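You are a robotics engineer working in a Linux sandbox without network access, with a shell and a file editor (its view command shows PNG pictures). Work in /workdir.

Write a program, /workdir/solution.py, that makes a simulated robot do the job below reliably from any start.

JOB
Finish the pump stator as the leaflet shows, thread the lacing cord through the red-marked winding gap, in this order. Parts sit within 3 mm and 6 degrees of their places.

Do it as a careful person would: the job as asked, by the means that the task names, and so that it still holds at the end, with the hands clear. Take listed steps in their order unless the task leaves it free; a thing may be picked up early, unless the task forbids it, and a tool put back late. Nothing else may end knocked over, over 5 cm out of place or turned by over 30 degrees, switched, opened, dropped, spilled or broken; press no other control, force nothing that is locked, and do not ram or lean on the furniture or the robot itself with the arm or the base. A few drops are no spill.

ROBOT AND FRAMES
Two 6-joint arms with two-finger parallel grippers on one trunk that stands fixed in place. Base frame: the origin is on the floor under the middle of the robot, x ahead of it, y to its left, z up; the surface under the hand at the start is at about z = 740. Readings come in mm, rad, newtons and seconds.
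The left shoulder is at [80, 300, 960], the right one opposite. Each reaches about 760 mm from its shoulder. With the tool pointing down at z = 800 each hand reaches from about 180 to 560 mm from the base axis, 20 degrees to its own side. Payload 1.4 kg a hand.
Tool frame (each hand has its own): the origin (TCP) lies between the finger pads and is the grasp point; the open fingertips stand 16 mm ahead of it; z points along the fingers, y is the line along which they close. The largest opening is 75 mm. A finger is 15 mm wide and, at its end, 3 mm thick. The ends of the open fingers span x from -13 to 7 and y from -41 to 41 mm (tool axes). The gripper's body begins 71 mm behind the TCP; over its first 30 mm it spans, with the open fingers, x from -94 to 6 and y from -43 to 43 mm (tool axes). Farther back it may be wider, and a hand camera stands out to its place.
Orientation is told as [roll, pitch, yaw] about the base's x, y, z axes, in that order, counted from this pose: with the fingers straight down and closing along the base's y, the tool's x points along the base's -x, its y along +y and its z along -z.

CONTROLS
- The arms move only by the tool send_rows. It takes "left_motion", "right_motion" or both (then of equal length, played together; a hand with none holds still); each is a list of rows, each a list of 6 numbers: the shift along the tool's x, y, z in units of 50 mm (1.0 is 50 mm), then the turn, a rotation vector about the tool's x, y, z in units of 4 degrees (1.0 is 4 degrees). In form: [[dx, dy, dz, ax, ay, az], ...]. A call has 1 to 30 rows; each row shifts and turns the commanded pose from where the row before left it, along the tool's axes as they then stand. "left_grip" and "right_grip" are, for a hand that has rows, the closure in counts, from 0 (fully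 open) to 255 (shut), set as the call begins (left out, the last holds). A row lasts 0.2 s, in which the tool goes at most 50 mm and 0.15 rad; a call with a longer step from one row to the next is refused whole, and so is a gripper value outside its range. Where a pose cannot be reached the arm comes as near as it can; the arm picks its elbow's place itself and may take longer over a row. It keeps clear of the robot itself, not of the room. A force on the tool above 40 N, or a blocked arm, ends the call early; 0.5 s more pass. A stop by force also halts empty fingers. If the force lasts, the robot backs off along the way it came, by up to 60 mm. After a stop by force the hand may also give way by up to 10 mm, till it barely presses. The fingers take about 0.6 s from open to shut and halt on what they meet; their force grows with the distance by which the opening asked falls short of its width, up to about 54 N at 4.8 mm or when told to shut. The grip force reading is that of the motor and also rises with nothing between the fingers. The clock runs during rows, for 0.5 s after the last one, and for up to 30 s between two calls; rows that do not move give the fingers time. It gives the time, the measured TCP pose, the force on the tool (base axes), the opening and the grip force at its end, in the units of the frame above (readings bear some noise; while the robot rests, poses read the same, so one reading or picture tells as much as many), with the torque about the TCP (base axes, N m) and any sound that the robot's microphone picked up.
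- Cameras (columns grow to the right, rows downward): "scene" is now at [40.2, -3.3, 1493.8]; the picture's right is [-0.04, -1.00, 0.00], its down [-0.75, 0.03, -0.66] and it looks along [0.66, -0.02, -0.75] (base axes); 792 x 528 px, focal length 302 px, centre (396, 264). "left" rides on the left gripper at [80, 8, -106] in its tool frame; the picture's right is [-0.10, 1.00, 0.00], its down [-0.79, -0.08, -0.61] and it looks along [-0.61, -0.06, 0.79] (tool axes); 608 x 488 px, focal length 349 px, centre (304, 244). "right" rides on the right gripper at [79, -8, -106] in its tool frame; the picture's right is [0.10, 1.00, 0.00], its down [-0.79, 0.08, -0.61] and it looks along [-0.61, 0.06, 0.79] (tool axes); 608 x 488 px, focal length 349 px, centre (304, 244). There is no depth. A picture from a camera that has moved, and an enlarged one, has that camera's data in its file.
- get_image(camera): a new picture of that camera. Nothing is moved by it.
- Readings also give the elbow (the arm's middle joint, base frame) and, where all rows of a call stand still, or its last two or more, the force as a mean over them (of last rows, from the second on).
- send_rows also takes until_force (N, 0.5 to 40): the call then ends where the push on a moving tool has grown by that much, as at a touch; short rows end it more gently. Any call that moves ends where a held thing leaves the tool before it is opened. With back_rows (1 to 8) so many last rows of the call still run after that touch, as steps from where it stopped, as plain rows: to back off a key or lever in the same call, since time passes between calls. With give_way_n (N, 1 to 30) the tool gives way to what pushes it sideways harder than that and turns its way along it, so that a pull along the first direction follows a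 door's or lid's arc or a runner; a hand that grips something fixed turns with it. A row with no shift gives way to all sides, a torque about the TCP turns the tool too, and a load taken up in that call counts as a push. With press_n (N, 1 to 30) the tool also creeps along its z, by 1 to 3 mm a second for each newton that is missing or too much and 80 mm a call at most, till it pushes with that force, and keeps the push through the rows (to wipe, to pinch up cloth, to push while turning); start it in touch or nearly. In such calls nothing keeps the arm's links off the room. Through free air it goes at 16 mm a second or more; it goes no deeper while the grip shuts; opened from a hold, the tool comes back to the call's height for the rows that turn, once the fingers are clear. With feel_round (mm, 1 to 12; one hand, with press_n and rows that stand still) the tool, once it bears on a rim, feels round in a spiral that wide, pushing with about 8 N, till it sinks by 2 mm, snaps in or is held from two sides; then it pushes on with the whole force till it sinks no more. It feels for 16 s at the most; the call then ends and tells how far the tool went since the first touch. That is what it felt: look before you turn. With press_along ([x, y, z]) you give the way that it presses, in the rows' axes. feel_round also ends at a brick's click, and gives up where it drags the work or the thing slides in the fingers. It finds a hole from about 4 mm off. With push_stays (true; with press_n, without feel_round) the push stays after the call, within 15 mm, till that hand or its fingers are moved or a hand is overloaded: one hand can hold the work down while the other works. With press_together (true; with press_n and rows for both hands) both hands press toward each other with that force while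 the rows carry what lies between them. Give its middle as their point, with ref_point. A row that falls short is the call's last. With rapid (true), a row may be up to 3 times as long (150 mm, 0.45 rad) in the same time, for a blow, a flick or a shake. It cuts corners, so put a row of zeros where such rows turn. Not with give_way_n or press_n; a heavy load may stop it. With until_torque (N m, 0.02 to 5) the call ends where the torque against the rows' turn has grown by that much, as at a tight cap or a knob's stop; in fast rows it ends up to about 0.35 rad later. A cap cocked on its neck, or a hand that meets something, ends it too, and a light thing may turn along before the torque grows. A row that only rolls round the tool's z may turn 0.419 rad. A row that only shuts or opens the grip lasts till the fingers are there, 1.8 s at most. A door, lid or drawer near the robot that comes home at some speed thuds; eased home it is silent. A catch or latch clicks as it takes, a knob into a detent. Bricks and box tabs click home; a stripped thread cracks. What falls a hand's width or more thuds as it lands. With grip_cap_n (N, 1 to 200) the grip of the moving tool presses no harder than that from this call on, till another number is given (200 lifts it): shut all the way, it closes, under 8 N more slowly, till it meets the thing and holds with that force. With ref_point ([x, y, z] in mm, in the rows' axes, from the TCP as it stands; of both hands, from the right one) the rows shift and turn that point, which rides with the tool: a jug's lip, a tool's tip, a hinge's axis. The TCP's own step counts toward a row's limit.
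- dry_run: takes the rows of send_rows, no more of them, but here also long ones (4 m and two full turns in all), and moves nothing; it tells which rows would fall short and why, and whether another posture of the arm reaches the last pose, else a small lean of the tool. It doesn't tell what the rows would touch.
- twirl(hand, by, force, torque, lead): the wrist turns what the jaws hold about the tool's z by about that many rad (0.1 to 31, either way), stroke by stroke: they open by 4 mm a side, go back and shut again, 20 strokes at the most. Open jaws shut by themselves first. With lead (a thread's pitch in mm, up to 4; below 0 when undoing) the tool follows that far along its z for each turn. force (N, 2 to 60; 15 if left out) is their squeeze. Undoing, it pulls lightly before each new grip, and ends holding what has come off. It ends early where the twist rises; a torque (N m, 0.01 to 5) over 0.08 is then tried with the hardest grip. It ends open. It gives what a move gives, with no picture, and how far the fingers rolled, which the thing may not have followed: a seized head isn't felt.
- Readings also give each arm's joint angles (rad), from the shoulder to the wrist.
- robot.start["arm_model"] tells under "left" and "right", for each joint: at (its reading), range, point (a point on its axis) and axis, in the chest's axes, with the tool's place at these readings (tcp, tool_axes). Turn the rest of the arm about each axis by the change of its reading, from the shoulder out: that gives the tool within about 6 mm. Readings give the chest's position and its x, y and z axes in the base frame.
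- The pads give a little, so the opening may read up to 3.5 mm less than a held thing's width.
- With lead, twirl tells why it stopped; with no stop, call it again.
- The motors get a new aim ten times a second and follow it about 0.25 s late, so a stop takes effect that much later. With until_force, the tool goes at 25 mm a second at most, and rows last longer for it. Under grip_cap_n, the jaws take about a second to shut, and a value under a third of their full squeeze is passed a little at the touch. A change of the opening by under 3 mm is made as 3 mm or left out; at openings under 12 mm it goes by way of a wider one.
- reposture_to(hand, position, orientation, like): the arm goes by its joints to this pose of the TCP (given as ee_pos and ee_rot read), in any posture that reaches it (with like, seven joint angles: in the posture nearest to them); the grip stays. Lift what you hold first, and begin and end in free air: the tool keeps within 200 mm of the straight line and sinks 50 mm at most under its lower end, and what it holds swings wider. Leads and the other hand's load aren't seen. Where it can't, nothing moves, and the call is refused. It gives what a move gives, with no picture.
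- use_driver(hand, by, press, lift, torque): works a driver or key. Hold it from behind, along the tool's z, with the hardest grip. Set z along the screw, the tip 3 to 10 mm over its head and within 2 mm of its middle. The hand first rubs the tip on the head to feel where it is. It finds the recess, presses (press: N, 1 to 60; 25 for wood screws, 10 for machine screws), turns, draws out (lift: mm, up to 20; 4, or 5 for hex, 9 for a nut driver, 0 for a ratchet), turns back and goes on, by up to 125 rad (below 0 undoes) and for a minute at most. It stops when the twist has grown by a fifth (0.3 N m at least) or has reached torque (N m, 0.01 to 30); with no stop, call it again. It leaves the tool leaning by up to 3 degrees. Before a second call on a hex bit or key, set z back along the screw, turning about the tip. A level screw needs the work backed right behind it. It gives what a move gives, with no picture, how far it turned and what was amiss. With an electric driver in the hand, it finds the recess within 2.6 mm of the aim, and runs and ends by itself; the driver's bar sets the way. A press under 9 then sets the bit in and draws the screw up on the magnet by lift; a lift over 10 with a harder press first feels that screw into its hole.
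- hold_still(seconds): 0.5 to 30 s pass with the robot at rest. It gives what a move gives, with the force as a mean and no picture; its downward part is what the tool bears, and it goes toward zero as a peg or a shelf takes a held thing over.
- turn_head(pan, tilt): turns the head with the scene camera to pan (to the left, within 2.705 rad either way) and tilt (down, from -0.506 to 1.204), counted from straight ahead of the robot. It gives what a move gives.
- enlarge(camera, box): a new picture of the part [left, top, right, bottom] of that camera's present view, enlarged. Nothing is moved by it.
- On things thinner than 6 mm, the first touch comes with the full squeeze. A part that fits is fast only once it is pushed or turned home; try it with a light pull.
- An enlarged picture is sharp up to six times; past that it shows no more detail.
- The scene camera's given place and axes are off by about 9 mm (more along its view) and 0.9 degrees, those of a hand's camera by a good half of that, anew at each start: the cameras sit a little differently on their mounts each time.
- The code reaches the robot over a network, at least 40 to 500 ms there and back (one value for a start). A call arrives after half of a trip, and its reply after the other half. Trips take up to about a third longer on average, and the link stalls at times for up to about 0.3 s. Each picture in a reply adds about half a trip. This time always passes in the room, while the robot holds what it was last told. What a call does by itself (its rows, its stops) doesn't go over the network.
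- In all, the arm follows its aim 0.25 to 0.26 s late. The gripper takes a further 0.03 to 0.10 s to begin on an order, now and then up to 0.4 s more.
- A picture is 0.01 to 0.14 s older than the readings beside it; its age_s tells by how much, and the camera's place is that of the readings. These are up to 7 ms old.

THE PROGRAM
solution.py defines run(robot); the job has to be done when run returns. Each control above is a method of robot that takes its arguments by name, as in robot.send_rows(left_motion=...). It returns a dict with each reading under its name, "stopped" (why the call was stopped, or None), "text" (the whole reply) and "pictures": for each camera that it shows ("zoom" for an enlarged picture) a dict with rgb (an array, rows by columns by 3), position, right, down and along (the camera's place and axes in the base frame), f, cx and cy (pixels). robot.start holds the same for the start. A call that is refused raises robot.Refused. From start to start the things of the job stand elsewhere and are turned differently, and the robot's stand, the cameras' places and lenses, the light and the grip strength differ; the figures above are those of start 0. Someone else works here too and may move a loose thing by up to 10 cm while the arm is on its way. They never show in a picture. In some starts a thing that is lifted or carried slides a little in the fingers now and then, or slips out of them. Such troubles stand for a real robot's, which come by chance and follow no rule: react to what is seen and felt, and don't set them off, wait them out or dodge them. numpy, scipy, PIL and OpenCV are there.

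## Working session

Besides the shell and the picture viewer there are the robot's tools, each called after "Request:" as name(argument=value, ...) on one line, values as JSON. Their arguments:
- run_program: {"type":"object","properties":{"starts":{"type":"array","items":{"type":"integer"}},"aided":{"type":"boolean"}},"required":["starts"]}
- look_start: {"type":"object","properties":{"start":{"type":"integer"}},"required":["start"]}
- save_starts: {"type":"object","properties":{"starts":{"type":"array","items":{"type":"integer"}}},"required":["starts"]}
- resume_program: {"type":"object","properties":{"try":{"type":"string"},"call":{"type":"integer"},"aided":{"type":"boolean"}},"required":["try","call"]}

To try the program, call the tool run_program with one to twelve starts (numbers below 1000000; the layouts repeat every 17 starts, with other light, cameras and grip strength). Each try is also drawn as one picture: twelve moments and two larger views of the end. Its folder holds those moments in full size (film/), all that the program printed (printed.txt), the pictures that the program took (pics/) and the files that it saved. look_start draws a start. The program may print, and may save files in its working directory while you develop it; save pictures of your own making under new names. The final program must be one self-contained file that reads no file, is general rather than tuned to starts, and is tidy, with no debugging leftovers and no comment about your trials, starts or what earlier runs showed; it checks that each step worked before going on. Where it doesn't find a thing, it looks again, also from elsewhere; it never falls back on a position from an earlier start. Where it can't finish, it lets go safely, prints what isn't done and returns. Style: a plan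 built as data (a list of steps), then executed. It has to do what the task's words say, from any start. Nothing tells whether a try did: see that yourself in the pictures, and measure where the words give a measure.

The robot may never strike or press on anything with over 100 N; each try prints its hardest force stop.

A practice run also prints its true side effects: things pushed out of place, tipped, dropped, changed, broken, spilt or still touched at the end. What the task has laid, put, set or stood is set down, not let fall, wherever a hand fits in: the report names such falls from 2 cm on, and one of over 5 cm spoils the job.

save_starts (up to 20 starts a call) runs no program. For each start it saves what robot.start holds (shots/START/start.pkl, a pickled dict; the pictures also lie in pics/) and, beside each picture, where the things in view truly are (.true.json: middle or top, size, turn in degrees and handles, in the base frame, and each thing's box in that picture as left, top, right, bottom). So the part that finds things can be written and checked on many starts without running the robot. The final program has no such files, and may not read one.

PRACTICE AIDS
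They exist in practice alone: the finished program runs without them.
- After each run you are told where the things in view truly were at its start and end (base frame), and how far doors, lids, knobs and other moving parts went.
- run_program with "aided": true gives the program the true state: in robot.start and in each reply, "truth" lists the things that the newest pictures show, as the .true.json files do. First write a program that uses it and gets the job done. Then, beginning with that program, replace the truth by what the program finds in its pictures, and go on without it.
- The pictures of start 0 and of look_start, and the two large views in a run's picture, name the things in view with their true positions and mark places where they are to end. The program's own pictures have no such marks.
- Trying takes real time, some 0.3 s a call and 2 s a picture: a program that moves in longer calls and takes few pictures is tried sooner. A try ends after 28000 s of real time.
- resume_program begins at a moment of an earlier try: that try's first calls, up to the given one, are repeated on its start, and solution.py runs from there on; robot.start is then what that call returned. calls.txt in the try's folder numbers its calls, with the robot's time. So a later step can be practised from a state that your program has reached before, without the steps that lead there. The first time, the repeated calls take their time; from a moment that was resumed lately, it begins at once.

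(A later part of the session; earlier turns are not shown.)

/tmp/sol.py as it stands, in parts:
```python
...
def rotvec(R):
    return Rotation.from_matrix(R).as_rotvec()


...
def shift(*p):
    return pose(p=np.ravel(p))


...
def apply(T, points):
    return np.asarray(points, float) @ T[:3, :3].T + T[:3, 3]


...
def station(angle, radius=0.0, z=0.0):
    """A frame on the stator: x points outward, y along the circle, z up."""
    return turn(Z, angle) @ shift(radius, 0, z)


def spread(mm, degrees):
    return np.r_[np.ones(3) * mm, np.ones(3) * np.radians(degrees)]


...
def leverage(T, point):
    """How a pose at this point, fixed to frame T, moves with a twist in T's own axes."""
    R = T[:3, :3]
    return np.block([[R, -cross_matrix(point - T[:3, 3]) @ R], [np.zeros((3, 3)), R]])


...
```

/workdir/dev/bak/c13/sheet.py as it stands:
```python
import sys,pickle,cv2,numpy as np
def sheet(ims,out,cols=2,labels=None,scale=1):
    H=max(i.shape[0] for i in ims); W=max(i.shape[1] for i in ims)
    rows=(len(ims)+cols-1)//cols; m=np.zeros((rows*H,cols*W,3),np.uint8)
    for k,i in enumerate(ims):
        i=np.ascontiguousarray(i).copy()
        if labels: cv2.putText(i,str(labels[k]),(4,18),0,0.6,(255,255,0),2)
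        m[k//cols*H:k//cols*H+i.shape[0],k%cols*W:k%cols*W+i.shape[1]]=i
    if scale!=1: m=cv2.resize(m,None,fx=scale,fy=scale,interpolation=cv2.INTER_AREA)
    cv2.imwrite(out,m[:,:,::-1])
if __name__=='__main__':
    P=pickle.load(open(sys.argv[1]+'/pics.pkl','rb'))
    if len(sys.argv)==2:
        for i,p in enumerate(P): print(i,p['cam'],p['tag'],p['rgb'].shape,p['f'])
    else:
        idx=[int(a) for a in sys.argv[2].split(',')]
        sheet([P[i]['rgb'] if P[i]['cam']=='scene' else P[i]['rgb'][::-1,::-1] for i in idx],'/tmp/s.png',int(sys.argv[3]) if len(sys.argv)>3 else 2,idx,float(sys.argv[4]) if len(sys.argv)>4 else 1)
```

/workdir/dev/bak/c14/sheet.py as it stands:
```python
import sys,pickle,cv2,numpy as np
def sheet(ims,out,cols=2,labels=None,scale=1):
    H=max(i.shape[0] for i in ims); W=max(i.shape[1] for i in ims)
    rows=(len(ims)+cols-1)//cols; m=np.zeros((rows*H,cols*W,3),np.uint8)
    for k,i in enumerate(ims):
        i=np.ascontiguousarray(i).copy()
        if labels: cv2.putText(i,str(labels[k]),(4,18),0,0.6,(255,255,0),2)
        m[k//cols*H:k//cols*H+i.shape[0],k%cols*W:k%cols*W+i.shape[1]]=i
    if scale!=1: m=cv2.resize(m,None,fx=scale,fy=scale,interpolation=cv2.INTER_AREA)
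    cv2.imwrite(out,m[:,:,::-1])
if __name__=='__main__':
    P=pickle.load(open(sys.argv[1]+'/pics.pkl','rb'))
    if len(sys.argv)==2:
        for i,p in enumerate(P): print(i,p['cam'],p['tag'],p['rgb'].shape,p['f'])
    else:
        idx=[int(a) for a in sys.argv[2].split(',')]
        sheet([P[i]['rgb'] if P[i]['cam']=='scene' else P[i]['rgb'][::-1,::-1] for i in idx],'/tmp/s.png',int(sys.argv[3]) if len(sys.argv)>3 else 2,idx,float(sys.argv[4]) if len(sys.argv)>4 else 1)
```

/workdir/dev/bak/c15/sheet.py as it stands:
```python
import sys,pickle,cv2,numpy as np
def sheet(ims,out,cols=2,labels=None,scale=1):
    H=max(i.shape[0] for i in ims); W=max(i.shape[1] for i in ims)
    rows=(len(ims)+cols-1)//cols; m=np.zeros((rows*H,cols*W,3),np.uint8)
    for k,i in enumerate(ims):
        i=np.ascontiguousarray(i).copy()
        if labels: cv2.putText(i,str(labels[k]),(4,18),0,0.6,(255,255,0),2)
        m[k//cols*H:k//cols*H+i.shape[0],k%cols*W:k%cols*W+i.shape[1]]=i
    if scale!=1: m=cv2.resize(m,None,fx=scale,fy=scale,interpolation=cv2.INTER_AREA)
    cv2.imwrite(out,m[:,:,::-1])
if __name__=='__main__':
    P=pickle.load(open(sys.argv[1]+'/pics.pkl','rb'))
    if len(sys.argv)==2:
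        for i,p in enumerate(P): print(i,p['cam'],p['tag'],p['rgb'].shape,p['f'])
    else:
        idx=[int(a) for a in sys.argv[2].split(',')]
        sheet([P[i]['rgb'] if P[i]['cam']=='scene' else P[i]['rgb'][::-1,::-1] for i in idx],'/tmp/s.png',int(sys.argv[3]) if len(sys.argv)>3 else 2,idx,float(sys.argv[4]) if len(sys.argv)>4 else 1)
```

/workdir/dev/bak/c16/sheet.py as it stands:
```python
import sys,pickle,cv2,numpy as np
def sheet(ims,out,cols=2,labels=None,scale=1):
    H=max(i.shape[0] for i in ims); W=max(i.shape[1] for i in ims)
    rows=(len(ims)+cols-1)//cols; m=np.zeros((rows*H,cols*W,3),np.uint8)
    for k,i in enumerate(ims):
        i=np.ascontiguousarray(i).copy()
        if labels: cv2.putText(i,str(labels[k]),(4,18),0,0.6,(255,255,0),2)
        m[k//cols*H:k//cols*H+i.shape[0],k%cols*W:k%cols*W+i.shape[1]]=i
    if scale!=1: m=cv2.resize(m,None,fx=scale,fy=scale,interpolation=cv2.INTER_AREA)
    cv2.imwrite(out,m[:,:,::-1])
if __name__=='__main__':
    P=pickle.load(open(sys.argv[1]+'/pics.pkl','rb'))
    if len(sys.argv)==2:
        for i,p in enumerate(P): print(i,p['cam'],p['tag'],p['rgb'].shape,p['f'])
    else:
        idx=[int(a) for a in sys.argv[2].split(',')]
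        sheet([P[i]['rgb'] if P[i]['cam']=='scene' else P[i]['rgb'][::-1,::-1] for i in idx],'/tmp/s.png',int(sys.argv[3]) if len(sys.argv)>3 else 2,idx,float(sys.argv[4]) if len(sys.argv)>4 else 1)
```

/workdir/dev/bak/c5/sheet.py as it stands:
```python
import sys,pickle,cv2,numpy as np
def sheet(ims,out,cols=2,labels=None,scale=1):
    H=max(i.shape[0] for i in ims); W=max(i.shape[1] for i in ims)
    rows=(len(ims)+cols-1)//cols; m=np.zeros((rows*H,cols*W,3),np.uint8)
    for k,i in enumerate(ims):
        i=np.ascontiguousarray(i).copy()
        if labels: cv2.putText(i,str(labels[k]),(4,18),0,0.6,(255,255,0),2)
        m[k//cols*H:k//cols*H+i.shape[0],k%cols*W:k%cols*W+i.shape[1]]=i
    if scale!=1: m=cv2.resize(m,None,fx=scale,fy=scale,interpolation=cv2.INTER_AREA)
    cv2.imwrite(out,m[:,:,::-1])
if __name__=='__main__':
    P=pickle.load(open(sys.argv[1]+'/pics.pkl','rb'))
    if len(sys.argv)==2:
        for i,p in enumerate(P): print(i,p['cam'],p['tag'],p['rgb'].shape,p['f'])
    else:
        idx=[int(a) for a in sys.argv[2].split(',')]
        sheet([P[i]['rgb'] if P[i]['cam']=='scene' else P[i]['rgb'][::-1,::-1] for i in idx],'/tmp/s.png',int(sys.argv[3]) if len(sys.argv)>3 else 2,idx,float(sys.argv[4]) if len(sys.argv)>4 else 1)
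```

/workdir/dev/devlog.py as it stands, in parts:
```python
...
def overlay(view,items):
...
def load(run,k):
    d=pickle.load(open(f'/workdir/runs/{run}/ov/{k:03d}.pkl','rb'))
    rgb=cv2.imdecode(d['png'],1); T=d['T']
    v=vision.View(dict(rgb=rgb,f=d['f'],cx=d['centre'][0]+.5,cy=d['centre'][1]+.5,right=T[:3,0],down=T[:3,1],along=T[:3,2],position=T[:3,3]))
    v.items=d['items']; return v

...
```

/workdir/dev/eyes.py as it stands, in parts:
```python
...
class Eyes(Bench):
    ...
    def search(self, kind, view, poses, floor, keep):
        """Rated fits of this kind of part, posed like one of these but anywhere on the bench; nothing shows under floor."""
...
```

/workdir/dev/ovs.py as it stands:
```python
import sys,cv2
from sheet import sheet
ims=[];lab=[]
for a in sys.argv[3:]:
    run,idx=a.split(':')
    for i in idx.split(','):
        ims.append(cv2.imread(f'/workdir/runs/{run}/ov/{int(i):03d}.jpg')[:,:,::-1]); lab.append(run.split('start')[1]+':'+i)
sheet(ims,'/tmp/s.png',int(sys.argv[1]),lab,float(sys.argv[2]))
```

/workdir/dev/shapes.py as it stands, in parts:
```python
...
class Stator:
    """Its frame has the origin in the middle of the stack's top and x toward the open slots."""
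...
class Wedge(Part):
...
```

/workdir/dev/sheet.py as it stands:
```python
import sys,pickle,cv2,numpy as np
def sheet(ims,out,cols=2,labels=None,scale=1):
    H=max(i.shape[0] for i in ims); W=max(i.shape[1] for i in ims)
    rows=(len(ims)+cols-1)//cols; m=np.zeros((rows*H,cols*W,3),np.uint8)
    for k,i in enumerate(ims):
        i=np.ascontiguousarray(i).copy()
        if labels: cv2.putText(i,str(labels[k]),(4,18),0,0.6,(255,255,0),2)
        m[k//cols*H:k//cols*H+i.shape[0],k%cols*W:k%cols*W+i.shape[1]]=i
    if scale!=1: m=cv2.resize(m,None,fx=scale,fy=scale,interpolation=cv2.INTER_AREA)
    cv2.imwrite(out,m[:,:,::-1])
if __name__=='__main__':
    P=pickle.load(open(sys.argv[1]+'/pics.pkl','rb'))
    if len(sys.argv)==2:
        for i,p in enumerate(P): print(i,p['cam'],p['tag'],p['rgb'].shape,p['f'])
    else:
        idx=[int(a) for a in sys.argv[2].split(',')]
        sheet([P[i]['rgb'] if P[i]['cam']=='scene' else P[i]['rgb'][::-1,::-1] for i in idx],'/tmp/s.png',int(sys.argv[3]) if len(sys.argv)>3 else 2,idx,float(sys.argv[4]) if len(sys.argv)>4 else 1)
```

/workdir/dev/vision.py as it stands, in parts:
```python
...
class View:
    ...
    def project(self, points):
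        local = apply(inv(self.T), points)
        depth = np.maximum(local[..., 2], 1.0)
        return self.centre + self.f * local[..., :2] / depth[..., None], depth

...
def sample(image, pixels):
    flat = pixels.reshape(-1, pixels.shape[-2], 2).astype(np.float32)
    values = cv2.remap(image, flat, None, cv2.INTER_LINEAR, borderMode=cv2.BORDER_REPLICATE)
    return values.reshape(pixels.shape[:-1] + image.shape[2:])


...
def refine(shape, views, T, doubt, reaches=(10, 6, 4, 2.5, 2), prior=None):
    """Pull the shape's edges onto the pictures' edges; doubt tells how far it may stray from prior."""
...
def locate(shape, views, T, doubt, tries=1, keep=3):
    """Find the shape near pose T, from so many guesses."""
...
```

```bash
cd /workdir/dev; cat > mouths.py <<'EOF'
"""mouths.py RUNNO TAG: own pictures at the slot's mouth"""
import glob,re,sys,numpy as np,cv2,devlog
from shapes import *
from sheet import sheet
def cases(n):
  for f in sorted(glob.glob(f'/workdir/runs/{n}_*/log.txt')):
    run=f.split('/')[-2]; step=-1
    for l in open(f):
        m=re.search(r'===== (\d+) (.*?) cpu',l)
        if m:
            step=int(m[1]); a=re.search(r'at (\S+) deg',m[2]); angle=float(a[1]) if a else 0
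        if not 5<=step<=10: continue
        m=re.search(r' held .*\[ov(\d+)\]',l)
        if m: own=int(m[1])
        m=re.search(r'MEAS (own|both) lift (\S+) err \[(.*?)\]',l)
        if m: err=np.array(m[3].split(),float); lift=float(m[2])
        m=re.search(r'(ENTRY|RELEASE) (\w+)',l)
        if m: yield run,own,angle,m[1],m[2],lift,err
if __name__=='__main__':
  ims=[];lab=[]
  for run,own,angle,tag,ok,lift,err in cases(sys.argv[1]):
    if tag!=sys.argv[2]: continue
    v=devlog.load(run,own); T=station(angle,Stator.BORE)
    g=np.array([[(0,y,z) for y in np.arange(12,-12,-.15)] for z in np.arange(14,-16,-.15)])
    ims.append(sample(v.plain,v.project(apply(T,g))[0]).clip(0,255).astype(np.uint8)); lab.append(f'{run[9:]}:{own} {ok[0]} {lift:.0f}')
  sheet([(255*(i/255)**0.6).astype(np.uint8) for i in ims],'/tmp/s.png',11,lab,0.9)
EOF
./py mouths.py 070 ENTRY; cp /tmp/s.png /tmp/a.png; ./py mouths.py 070 RELEASE; ls ../runs/067_start373/pics | wc -l; ls ../runs/068_start373 ../runs/069_start373
```

```text
364
../runs/068_start373:
calls.txt
film
film.png
pics
printed.txt
solution.py

../runs/069_start373:
calls.txt
film
film.png
pics
printed.txt
solution.py
```

View /tmp/a.png

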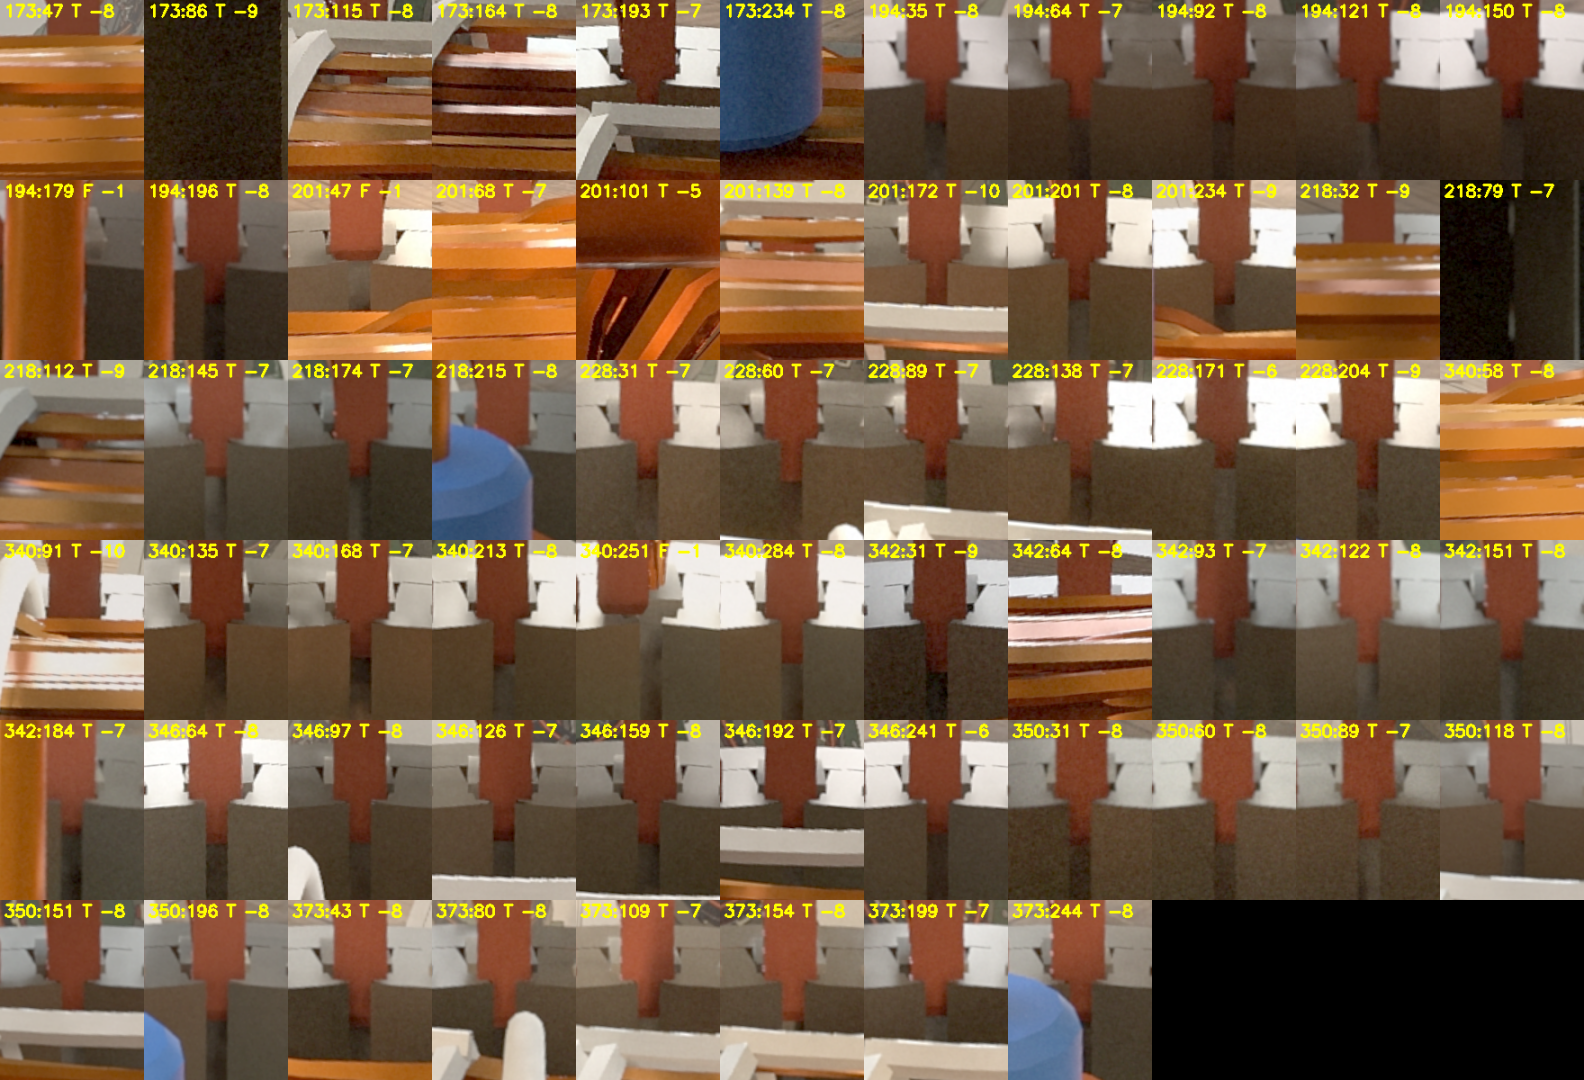

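View /tmp/s.png

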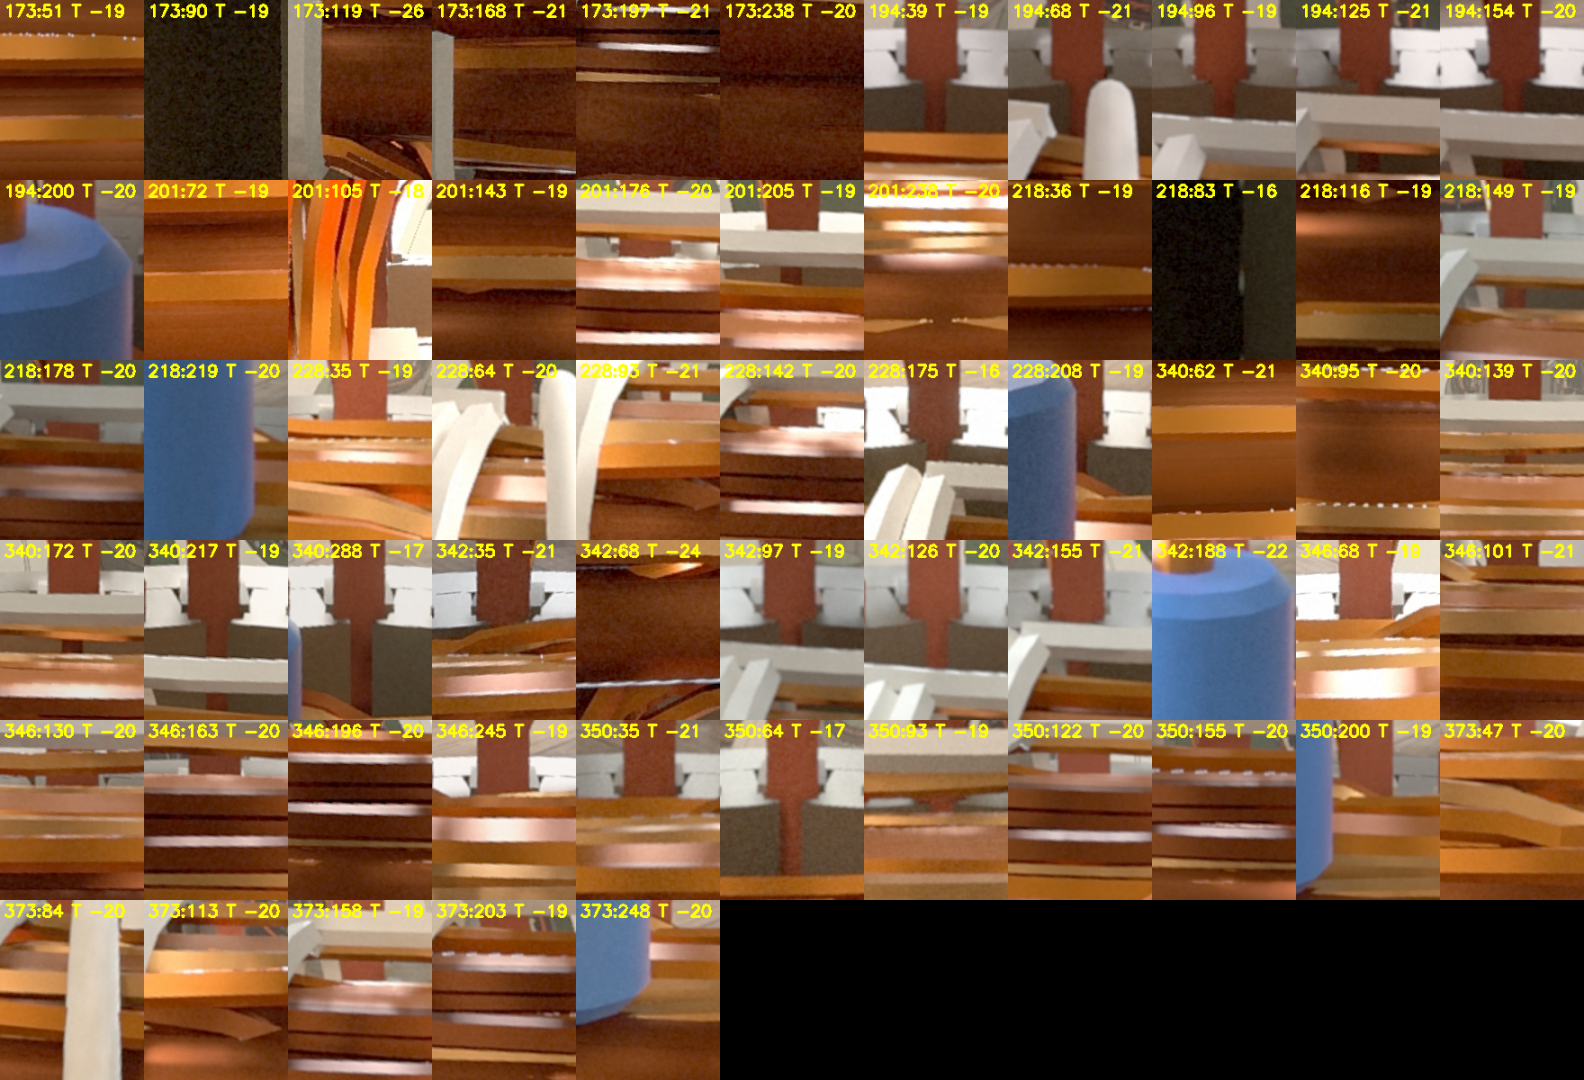

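```bash
cd /workdir/dev; cat > t_.py <<'EOF'
import pickle,numpy as np,itertools
rows=pickle.load(open('/tmp/rows.pkl','rb'))
for run,g in itertools.groupby(rows,lambda r:r['run']):
    print(run)
    for step,h in itertools.groupby(g,lambda r:r['step']):
        h=list(h)
        print('  ',step,h[1]['st'][0][0][0],' '.join(f"{r['lift']:.0f}:{r['own'][0]:.1f}"+(f">{r['both'][0]:.1f}" if r['both'] is not None and r['both'][0]!=r['own'][0] else '') for r in h[:9]))
EOF
./py t_.py; sed -n 150,215p hands.py
```

```text
070_start173
   5 r 43:0.6>0.0 12:-0.4>-0.2 5:0.6>2.4 5:0.7>2.4 3:0.4>1.9 3:0.2>1.9 4:0.9>2.3 -8:1.5 -19:1.3
   6 l 40:-0.1>-0.6 11:-0.6>-0.5 4:-0.4>-0.7 -9:-0.1>0.0 -19:-0.0
   7 l 43:0.7>-0.1 8:0.4>-0.2 2:0.4>-0.2 -8:0.2 -26:-0.9>-0.6
   8 l 44:0.9>0.5 10:1.1 3:3.3 -1:4.7>0.5 7:4.1 2:4.1>0.7 14:1.3>-0.1 15:0.9>-0.1 -8:0.7>0.2
   9 l 44:0.3>0.1 11:1.0>-0.2 3:1.8>0.5 -7:-0.1>0.0 -21:-0.4
   10 l 40:4.2>0.1 11:2.2 5:3.5 2:2.9>-0.8 10:1.9 4:3.5 -8:2.5 -20:3.0
070_start194
   5 l 43:1.8>0.6 9:1.2>0.1 4:1.8>0.7 4:1.1>0.1 -8:1.1>0.1 -19:1.3>0.4
   6 l 41:1.2>0.2 12:1.3>0.4 5:0.5>-0.2 -7:0.8 -21:0.0>-0.3
   7 l 40:1.3>0.1 10:1.6 5:1.4 -8:1.7 -19:1.6>0.3
   8 l 42:1.2>-0.3 11:2.2>-0.0 5:2.1>0.3 -8:1.2 -21:4.0
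   9 l 40:3.5>0.7 11:2.7>0.5 3:2.1>0.5 -8:1.4 -20:2.2
   10 l 39:5.1 12:4.3 4:4.1 -2:3.3>-4.1 11:2.1 11:1.9 5:2.5 -8:2.8>1.9 -20:1.2
070_start201
   5 r 46:0.8>-0.9 10:1.0 2:1.3 2:0.2 3:1.0 9:0.4>-1.1 10:0.6>-1.0 -1:0.1 12:1.6>3.2
   6 r 37:0.3>-0.6 12:-0.0>-0.3 2:-0.3>1.7 1:-0.0>1.9 -5:1.6>2.2 -18:1.1
   7 l 40:1.3>0.5 10:0.7>0.1 3:0.3>-0.3 7:1.1>0.5 -8:0.7 -19:-0.4>-0.4
   8 l 43:1.0>0.1 11:2.2>0.4 1:1.9>0.3 6:1.5>-0.0 -10:1.4 -20:0.6
   9 l 38:4.8>0.2 11:2.2>-0.8 1:1.3>-0.2 -8:1.2>0.0 -19:0.1>-0.1
   10 l 42:0.9>-0.6 10:0.8>-0.2 4:-0.1>1.1 -0:1.8>1.7 -9:3.1>1.4 -20:1.9>-0.7
070_start218
   5 r 44:3.1>0.1 10:0.1>-0.3 4:0.7>0.1 -8:0.5>-0.5 -19:1.0>0.1
   6 l 42:1.7>0.2 11:-0.8>-0.3 3:0.1>0.2 11:-0.8>-0.1 9:-1.4>-1.1 -7:-0.8 -16:-0.5
   7 l 42:0.9>-0.4 9:0.9>-0.3 3:1.1>-0.1 1:0.9>-0.3 -9:-0.5 -19:-0.6
   8 l 43:1.4>-0.3 9:1.4>0.1 2:1.3 6:2.5>0.4 -7:0.5 -19:-0.0
   9 l 41:4.9>-0.5 9:3.1>0.2 -1:2.1 -7:2.0>1.2 -20:1.4
   10 l 38:5.3 10:3.0 -0:2.7>1.1 6:3.2 6:3.1 6:3.3 -7:2.6>1.0 -20:2.4
070_start228
   5 l 42:1.6>0.9 12:1.1 3:1.3>0.5 -7:0.1 -19:-0.5
   6 l 43:1.8>0.7 11:0.4>-0.4 5:0.7>0.0 -7:0.5 -20:0.2
   7 l 42:1.6>-0.0 11:0.8>-0.3 3:0.9 -7:1.3 -21:1.5>0.3
   8 l 42:1.6>0.3 10:2.1 4:1.7 2:1.3>-0.3 3:1.2 5:1.9 5:1.9 5:2.0 -7:2.1
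   9 l 39:3.2>-0.2 12:3.1 5:2.8>-0.1 2:2.9 -6:3.2 -16:3.5
   10 l 42:1.0 11:0.9>-0.7 4:1.1 5:0.7 -9:1.6 -19:1.1
070_start340
   5 r 43:0.9>-0.4 11:0.5>2.0 -0:0.9>1.7 2:0.8>1.4 11:0.8>1.9 9:0.8>1.9 -8:1.4>1.3 -21:1.0
   6 l 41:1.6>0.1 11:0.8>0.2 4:0.3>-0.1 7:0.5>0.1 -10:0.1 -20:-0.5
   7 l 40:-0.1>-0.5 12:0.8 2:0.4>-0.3 7:1.3>0.5 7:1.3>0.4 7:1.2>0.4 7:1.0>0.2 -7:0.9>0.5 -20:0.2>0.1
   8 l 42:1.6>0.1 10:0.9 5:1.4>0.1 5:1.1>1.0 -7:1.4>0.6 -21:3.7>0.6
   9 l 40:4.9>0.5 12:4.0 6:3.5>-0.4 6:2.7>0.1 7:1.9>0.2 7:1.7>0.2 5:1.2>-0.0 -8:1.4>0.3 -19:2.1
   10 l 44:4.4>-0.5 43:2.3>0.1 12:-0.6 5:-0.9>1.8 5:0.1 -1:0.4>1.5 14:-2.7 9:-4.2>0.1 5:-1.4
070_start342
   5 r 45:1.7>-0.5 11:1.1 1:0.8>-0.7 -9:0.6>-0.4 -21:0.5
   6 r 35:-1.2>-0.3 12:0.3 4:0.8>0.3 3:0.6 -8:0.7 -24:1.0
   7 l 43:2.2>0.5 11:1.9>-0.0 4:2.2>0.4 -7:1.3>0.2 -19:1.1>0.3
   8 l 44:2.4>0.3 9:1.6>-0.4 4:1.9>0.2 -8:1.2 -20:3.3
   9 l 42:6.3>0.3 11:4.0>1.6 4:2.7>1.0 -8:1.1>0.5 -21:0.8
   10 l 39:4.3>0.5 10:3.4>2.4 3:3.4>3.1 4:2.6>2.9 -7:2.4>2.6 -22:1.4
070_start346
   5 r 44:1.4>-0.0 9:1.0>0.4 3:0.8>0.1 3:0.3>-0.4 4:0.3>-0.2 4:1.2>0.5 4:0.6>-0.1 -8:1.1>3.6 -19:1.6>0.3
   6 l 43:0.6>-0.0 11:0.7>0.4 4:0.1>-0.2 1:0.5>0.0 -8:0.4 -21:-0.3
   7 l 41:0.5>-0.0 11:0.3 4:1.0>0.4 -7:0.1 -20:0.6>0.5
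   8 l 42:0.6>-0.1 10:2.0 2:1.7 4:1.1 -8:1.6>0.6 -20:1.2
   9 l 40:4.7>-0.1 12:2.5>0.1 3:1.9 0:2.2 -7:3.0 -20:2.4
   10 l 43:1.3>0.6 10:1.2>0.3 2:1.4>3.0 2:0.6>2.3 3:1.4>2.6 3:1.0>2.1 7:1.8>2.6 8:1.2>1.4 -6:2.2>2.3
070_start350
   5 r 45:1.7>0.5 10:0.4 3:0.9 -8:1.2 -21:1.0
   6 r 37:0.1>-0.5 10:1.4 3:0.9 -8:1.8 -17:2.9
   7 r 36:1.5>-0.2 12:1.5>0.2 4:1.3>0.1 -7:1.3 -19:1.0
   8 l 44:1.4>0.2 10:1.0>0.2 3:1.3 -8:3.1 -20:2.3
   9 l 42:2.8>-0.0 10:2.0 1:1.5>0.4 6:1.9 -8:2.1>0.5 -20:1.7
   10 l 37:6.7 12:3.1>0.1 4:2.6 -1:3.0>1.0 4:0.8>0.5 9:0.8 10:1.1>-0.3 -8:2.1>1.1 -19:1.5>1.3
070_start373
   5 l 44:3.2>1.4 10:1.4>0.3 4:1.3>0.2 2:0.9>-0.2 3:1.0>0.0 6:1.5>0.6 -8:0.6 -20:0.9>0.1
   6 l 44:1.5>0.6 11:0.4>0.3 3:0.0>-0.1 3:0.8>0.7 4:0.4>0.3 -8:0.7 -20:0.5>-0.6
   7 l 41:1.1>-0.6 9:1.4>0.4 4:0.8 -7:2.5 -19:1.7>0.1
   8 l 42:1.2>0.2 11:1.2>0.1 4:1.3 3:1.3 3:1.4>0.2 3:1.4>0.3 6:1.6>0.5 -8:2.0 -19:1.9>0.5
   9 l 38:4.4>0.2 10:4.4>0.8 3:1.7 2:1.5 1:1.7>0.5 4:1.7>0.6 6:1.6>0.6 -7:1.5 -19:1.0
   10 l 43:1.3>-0.4 11:1.2>-3.1 3:1.1 3:1.0 3:1.0 4:1.1 6:1.4 -8:2.1 -20:1.3
            gain = other.share - fit.share + max(other.ends - fit.ends - 0.1, 0)
            if gain > 0.25 and other.share > 0.65 and other.count > 40:
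                log("SLID")
                fit = other
                arm.keep(part, Hold(inv(fit.T) @ arm.tool, arm.hold.width))
        log("held", part.NAME, fit.share, fit.ends, fit.count, twist_to(HERE, inv(prior) @ fit.T), view=view, items=[(part, fit.T)])
        if fit.share < 0.3:
            return Fit(part.T)
        arm.in_hand, part.T = inv(arm.tool) @ fit.T, fit.T
        return fit

    def inspect(self, arm):
        """See how the held part sits in the fingers."""
        arm.held.T = arm.tool @ arm.in_hand
        return self.fit_held(arm, self.photo(arm, arm.held.centre, arm.held.LENGTH + 40))

    def pick(self, chain):
        """Take a part up; where it doesn't show in the fingers, its place has to be empty."""
        (arm, hold), part = chain.links[0], chain.part
        doubt = np.r_[7, 7, 3.2, np.radians([2, 2, 2])] if part.racked else spread(3.5, 2)
        part.T = part.home = chain.start
        self.grasp(arm, part, hold, doubt)
        part.home, part.seated = part.T, False
        arm.glide(shift(Z * 40) @ arm.aim, 6)
        if self.inspect(arm).share < (0.6 if hold.width < 2 else 0.3):
            part.T = part.home
            if self.make_out(arm, part, hold, doubt, None, (0.72,)):
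                arm.held = None
                raise Trouble(f"the fingers missed the {part.NAME}")
            part.T = arm.tool @ arm.in_hand

    def hand_over(self, chain):
        (giver, given), (taker, taken) = chain.links[:2]
        part = giver.held
        self.travel(giver, giver.joints_for(self.meeting(giver, given, taken)))
        self.inspect(giver)
        if giver.hold is given:
            checkpoint(self, "meeting")
            self.grasp(taker, part, taken, spread(4, 2))
            self.back_off(giver, given.opening)
            self.inspect(taker)

    def sight_rests(self, view, trusted):
        """Make a hand camera's picture agree with the bodkin's rests, if it shows them; a trusted one tells where they are."""
        boxes = self.racks[Separator][-3:]
        origin, stray = shift(boxes[1][0]), 7 if trusted else 4
        rests = Rests([(middle - origin[:3, 3], half) for middle, half in boxes])
        view.screens = [lambda points: np.any([(np.abs(points - middle) < half - 0.3).all(1) for middle, half in self.boxes], 0)]
        fit = locate(rests, [view], origin, np.r_[stray, stray, 3, np.radians([0.5, 0.5, 1])], 12, 5)
        log("rests", fit.share, fit.count, twist_to(origin, fit.T), view=view, items=[(rests, fit.T)])
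        if fit.share < 0.55 or fit.count < 60:
            return False
        way = twist_to(origin, fit.T)[:3] * (trusted, trusted, 0)
        self.move_rack(Separator, way, None)
        view.T = shift(way) @ origin @ inv(fit.T) @ view.T
        return True

    def hovering(self, part, T):
        """The gap between a part at this pose and what it would rest on."""
        return self.gap(np.insert(apply(T, part.spots), 3, 0, 1), [part])

    def set_down(self, arm, tools):
        """Lower the held part onto the bench under the roomiest of these tool poses, and let go."""
        part = arm.held
        tools = [shift(Z * (BENCH + 15 - min(apply(T @ arm.in_hand, part.spots)[:, 2].min(), T[2, 3] - 16))) @ T for T in tools]
        tool = max(tools, key=lambda T: min(arm.spare(T), self.clearance(arm, arm.joints_for(T))))
```

```bash
cd /workdir/dev; cat > t_.py <<'EOF'
import pickle,numpy as np,itertools
rows=pickle.load(open('/tmp/rows.pkl','rb'))
out=[]
for r in rows:
    if r['lift']>30 and r['own'][0]>4.1:
        print(r['run'],r['step'],r['own'],r['st']); out.append(f"{r['run']}:{r['st'][0][3]}")
open('/tmp/args','w').write(' '.join(out))
EOF
./py t_.py; ./py ovs.py 3 0.85 $(cut -d' ' -f1-9 /tmp/args)
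```

```text
070_start173 10 [ 4.25  0.02 -1.28] [('left', 0.75, 120, 208), ('right', 0.73, 313, 209)]
070_start194 10 [ 5.12 -1.14 -3.68] [('left', 0.81, 43, 165), ('right', 0.7, 347, 166)]
070_start201 9 [ 4.79 -0.38 -2.96] [('left', 0.79, 96, 187), ('right', 0.6, 219, 188)]
070_start218 9 [ 4.93 -0.49 -2.44] [('left', 0.75, 89, 160), ('right', 0.66, 253, 161)]
070_start218 10 [ 5.32 -0.42 -1.76] [('left', 0.75, 107, 189), ('right', 0.75, 221, 190)]
070_start340 9 [ 4.89 -1.03 -2.54] [('left', 0.75, 77, 183), ('right', 0.72, 350, 184)]
070_start340 10 [ 4.43 -0.98 -2.45] [('left', 0.72, 55, 228), ('right', 0.61, 227, 229)]
070_start342 9 [ 6.35 -0.64 -1.49] [('left', 0.66, 86, 137), ('right', 0.66, 264, 138)]
070_start342 10 [ 4.28 -0.23 -2.04] [('left', 0.67, 68, 166), ('right', 0.76, 192, 167)]
070_start346 9 [ 4.69  0.2  -2.59] [('left', 0.91, 78, 174), ('right', 0.72, 253, 175)]
070_start350 10 [ 6.68 -0.47 -2.75] [('left', 0.64, 77, 166), ('right', 0.64, 266, 167)]
070_start373 9 [ 4.39 -0.93 -1.85] [('left', 0.69, 99, 169), ('right', 0.77, 253, 170)]
```

View /tmp/s.png

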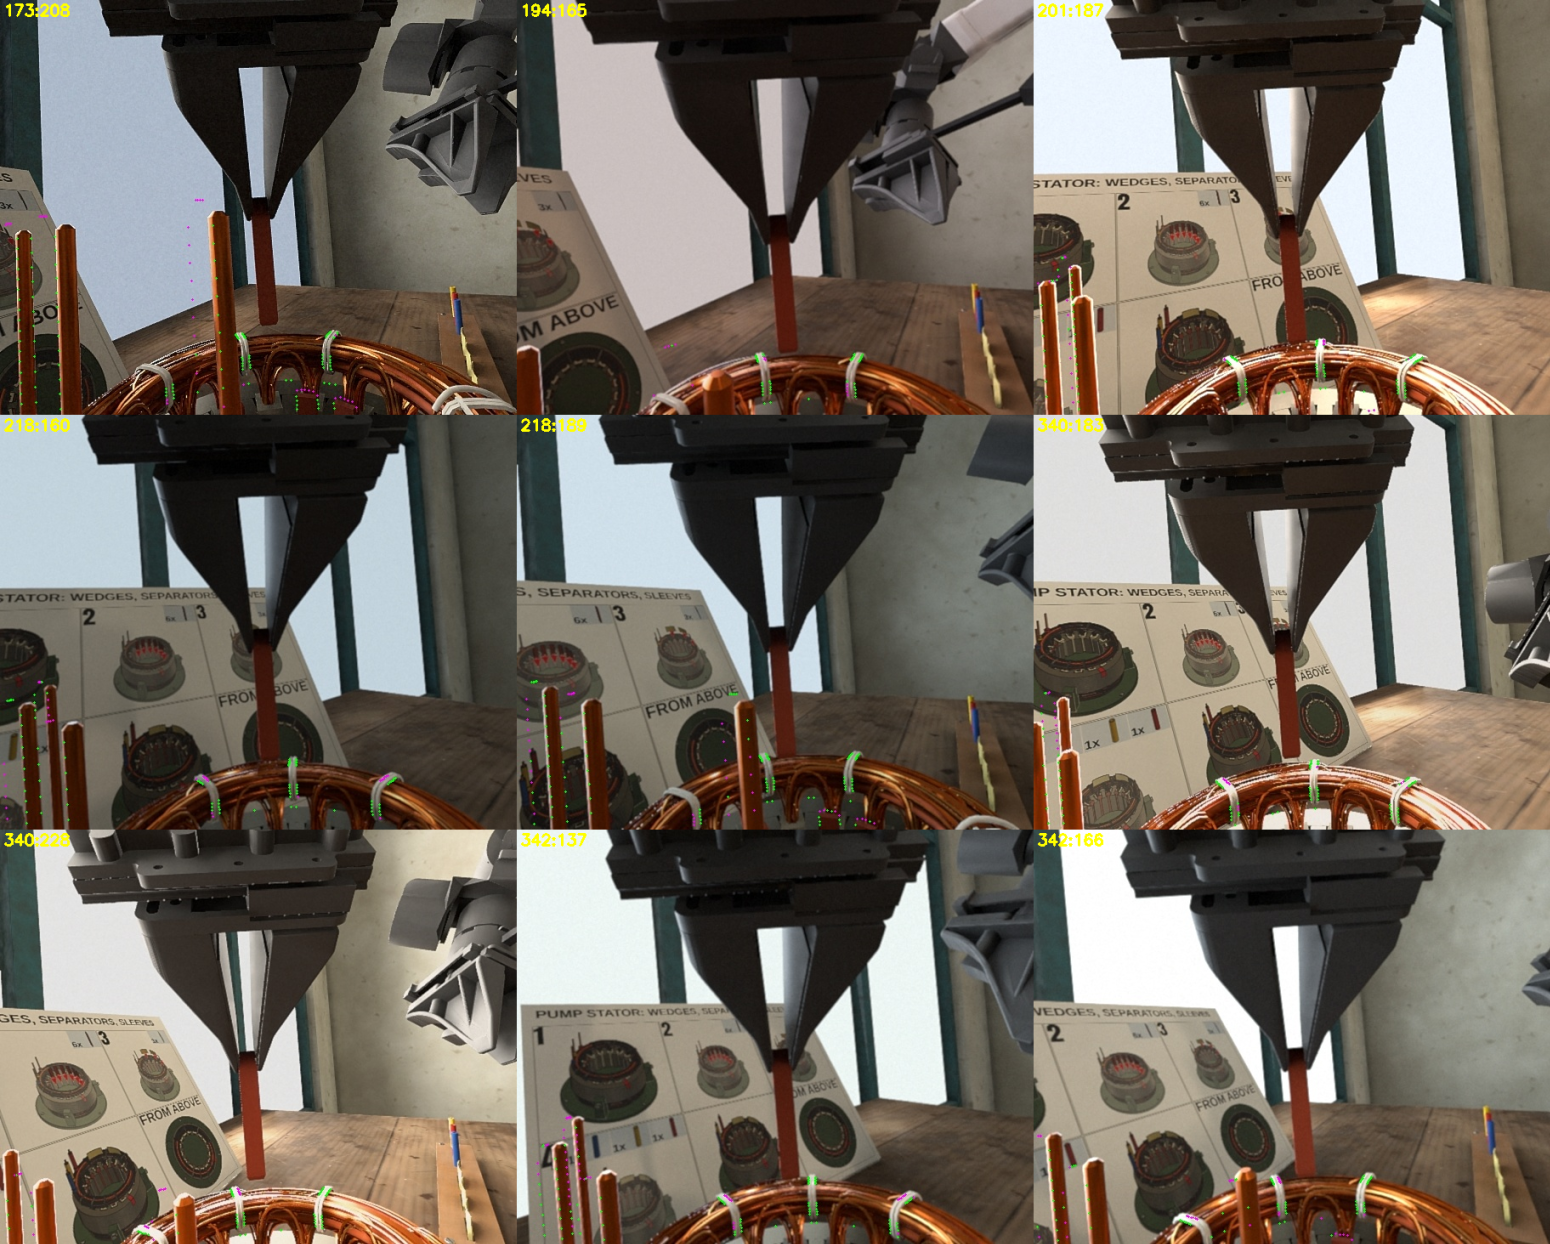

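```bash
cd /workdir/dev; cat > ownfit.py <<'EOF'
"""refit the stator in own pictures of wedge insertion; compare with the truth"""
import glob,re,sys,numpy as np,cv2,devlog,pickle,multiprocessing as mp
from shapes import *
from body import *
def cases(n):
  for f in sorted(glob.glob(f'/workdir/runs/{n}_*/log.txt')):
    run=f.split('/')[-2]; step=-1; st=[]
    for l in open(f):
        m=re.search(r'===== (\d+) (.*?) cpu',l)
        if m:
            step=int(m[1]); a=re.search(r'at (\S+) deg',m[2]); angle=float(a[1]) if a else 0
        if not 5<=step<=10: continue
        m=re.search(r' stator (left|right) (\S+) (\d+).*\[ov(\d+)\]',l)
        if m: st.append((int(m[4]),float(m[2]),int(m[3])))
        m=re.search(r' held .*\[ov(\d+)\]',l)
        if m: held=int(m[1])
        m=re.search(r'MEAS own lift (\S+) err \[(.*?)\]',l)
        if m: yield dict(run=run,step=step,angle=angle,own=st[-2],held=held,lift=float(m[1]),err=np.array(m[2].split(),float))
def work(c):
    v=devlog.load(c['run'],c['held']); Tw=v.items[0][1]; centre=apply(Tw,Z*31)
    s=Stator(); s.wedged|={a for a in s.OPEN_SLOTS if a>c['angle']}
    w=Wedge(Tw); v.screens=[lambda p:(np.abs(apply(inv(Tw),p)-w.middle)<w.half+1.5).all(1)]
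    R=station(c['angle'])[:3,:3].T; out=[]
    for name,f in VAR.items():
        fit=f(s,v); out.append((fit.share,fit.merit,*(c['err']+R@(apply(inv(fit.T),centre)-centre)),*np.degrees(R@rotvec(fit.T[:3,:3]))))
    return out
VAR=dict(same=lambda s,v:refine(s,[v],HERE,spread(1.5,.3),(4,2.5,2)),
  loose=lambda s,v:refine(s,[v],HERE,spread(3,1.5),(10,6,4,2.5,2)),
  far=lambda s,v:refine(s,[v],HERE,spread(3,1.5),(30,20,14,10,6,4,2.5,2)),
  loc=lambda s,v:locate(s,[v],HERE,spread(2,1),16,6))
if __name__=='__main__':
    C=[c for c in cases('070') if c['lift']>0]
    with mp.Pool(8) as p: O=np.array(p.map(work,C))
    pickle.dump((C,O),open('/tmp/own.pkl','wb'))
    for sel,nm in ((lambda c:c['lift']>25 and c['step']>=9,'high 9,10'),(lambda c:c['lift']<25 and c['step']==9,'low 9'),(lambda c:c['lift']<25 and c['step']==10,'low 10'),(lambda c:c['lift']<25 and c['step']<9,'low 5-8')):
        k=[sel(c) for c in C]; print(nm,sum(k))
        for i,name in enumerate(VAR): print('  ',name,'mean',O[k,i].mean(0).round(2),'sd',O[k,i,2:].std(0).round(2))
EOF
nproc; time ./py ownfit.py
```

```text
2
high 9,10 21
   same mean [ 0.74  0.64  3.66 -0.33 -1.68  0.01 -0.01 -0.01] sd [1.8  0.47 1.03 0.02 0.03 0.02]
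   loose mean [ 0.75  0.65  3.75 -0.26 -1.72  0.08 -0.05 -0.1 ] sd [1.66 0.49 1.02 0.13 0.11 0.17]
   far mean [ 0.76  0.65  3.72 -0.23 -1.71  0.12 -0.05 -0.07] sd [1.56 0.44 1.12 0.2  0.35 0.25]
   loc mean [ 0.8   0.67  4.23 -0.36 -2.    0.05 -0.2  -0.22] sd [1.68 0.48 1.2  0.19 0.57 0.39]
low 9 30
   same mean [ 0.52  0.48  2.34 -0.31 -0.89  0.01 -0.03  0.02] sd [0.83 0.39 0.45 0.04 0.04 0.03]
   loose mean [ 0.54  0.5   2.08 -0.26 -0.72  0.13 -0.2   0.38] sd [0.69 0.39 0.37 0.19 0.21 0.33]
   far mean [ 0.54  0.5   2.03 -0.26 -0.7   0.12 -0.21  0.38] sd [0.66 0.38 0.36 0.2  0.2  0.34]
   loc mean [ 0.54  0.5   2.16 -0.29 -0.77  0.08 -0.16  0.27] sd [0.71 0.38 0.38 0.15 0.19 0.24]
low 10 50
   same mean [ 0.49  0.44  1.34 -0.31 -0.6  -0.   -0.   -0.01] sd [1.7  0.45 0.58 0.03 0.04 0.05]
   loose mean [ 0.5   0.45  1.42 -0.28 -0.61  0.05 -0.11 -0.02] sd [1.74 0.43 0.55 0.16 0.34 0.16]
   far mean [ 0.49  0.45  1.38 -0.26 -0.6   0.07 -0.12  0.01] sd [1.69 0.41 0.55 0.17 0.35 0.18]
   loc mean [ 0.53  0.48  0.96 -0.14 -0.4   0.16 -0.04  0.39] sd [1.32 0.36 0.41 0.23 0.19 0.53]
low 5-8 133
   same mean [ 0.61  0.54  1.06 -0.07 -0.2   0.01 -0.02  0.02] sd [0.84 0.38 0.4  0.03 0.04 0.05]
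   loose mean [ 0.61  0.55  1.18 -0.09 -0.24  0.   -0.09  0.05] sd [0.93 0.37 0.43 0.14 0.2  0.31]
   far mean [ 0.61  0.55  1.28 -0.09 -0.28 -0.01 -0.11  0.07] sd [0.99 0.42 0.45 0.14 0.22 0.31]
   loc mean [ 0.62  0.56  1.12 -0.11 -0.24  0.01 -0.09  0.08] sd [0.89 0.47 0.42 0.13 0.16 0.29]
real	2m59.715s
user	5m53.038s
sys	0m0.786s
```

```bash
cd /workdir/dev; cat > t_.py <<'EOF'
from ownfit import *
from sheet import sheet
C,O=pickle.load(open('/tmp/own.pkl','rb'))
pick=[c for c in C if c['err'][0]>4.0]
ims=[];lab=[]
for c in [pick[i] for i in map(int,sys.argv[1:])]:
    v=devlog.load(c['run'],c['held']); Tw=v.items[0][1]; centre=apply(Tw,Z*31)
    s=Stator(); s.wedged|={a for a in s.OPEN_SLOTS if a>c['angle']}
    e=station(c['angle'])[:3,:3]@c['err']
    v.T=shift(-e)@v.T; centre=centre-e
    L=leverage(shift(centre),np.zeros(3)); cov=L@np.diag(spread(.1,1)**2)@L.T
    fit=refine(s,[v],HERE,cov,(20,14,10,6,4,2.5,2))
    print(c,fit.share,np.degrees(rotvec(fit.T[:3,:3])))
    ims.append(devlog.overlay(v,[(s,fit.T)])); lab.append(c['run'][9:]+':'+str(c['held']))
print(len(pick),[(c['run'][9:],c['step'],c['lift']) for c in pick])
sheet(ims,'/tmp/s.png',2,lab,1.3)
EOF
./py t_.py 2 4 6 8
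```

```text
{'run': '070_start173', 'step': 10, 'angle': -56.25, 'own': (208, 0.75, 120), 'held': 210, 'lift': 39.72, 'err': array([ 4.25,  0.02, -1.28])} 0.48404255319148937 [-0.05  0.11  0.57]
{'run': '070_start194', 'step': 10, 'angle': -56.25, 'own': (169, 0.47, 82), 'held': 171, 'lift': 12.48, 'err': array([ 4.32, -1.09, -2.52])} 0.36018957345971564 [ 0.02 -0.16 -0.07]
{'run': '070_start201', 'step': 9, 'angle': -33.75, 'own': (187, 0.79, 96), 'held': 189, 'lift': 38.04, 'err': array([ 4.79, -0.38, -2.96])} 0.5507246376811594 [-0.08 -0.28 -0.09]
{'run': '070_start218', 'step': 10, 'angle': -56.25, 'own': (189, 0.75, 107), 'held': 191, 'lift': 38.25, 'err': array([ 5.32, -0.42, -1.76])} 0.33974358974358976 [-0.31  0.13 -0.17]
18 [('173', 8, 6.98), ('173', 8, 2.48), ('173', 10, 39.72), ('194', 10, 39.32), ('194', 10, 12.48), ('194', 10, 4.16), ('201', 9, 38.04), ('218', 9, 40.56), ('218', 10, 38.25), ('340', 9, 40.47), ('340', 9, 12.08), ('340', 10, 43.55), ('342', 9, 41.52), ('342', 10, 38.98), ('346', 9, 40.41), ('350', 10, 37.25), ('373', 9, 38.16), ('373', 9, 10.05)]
```

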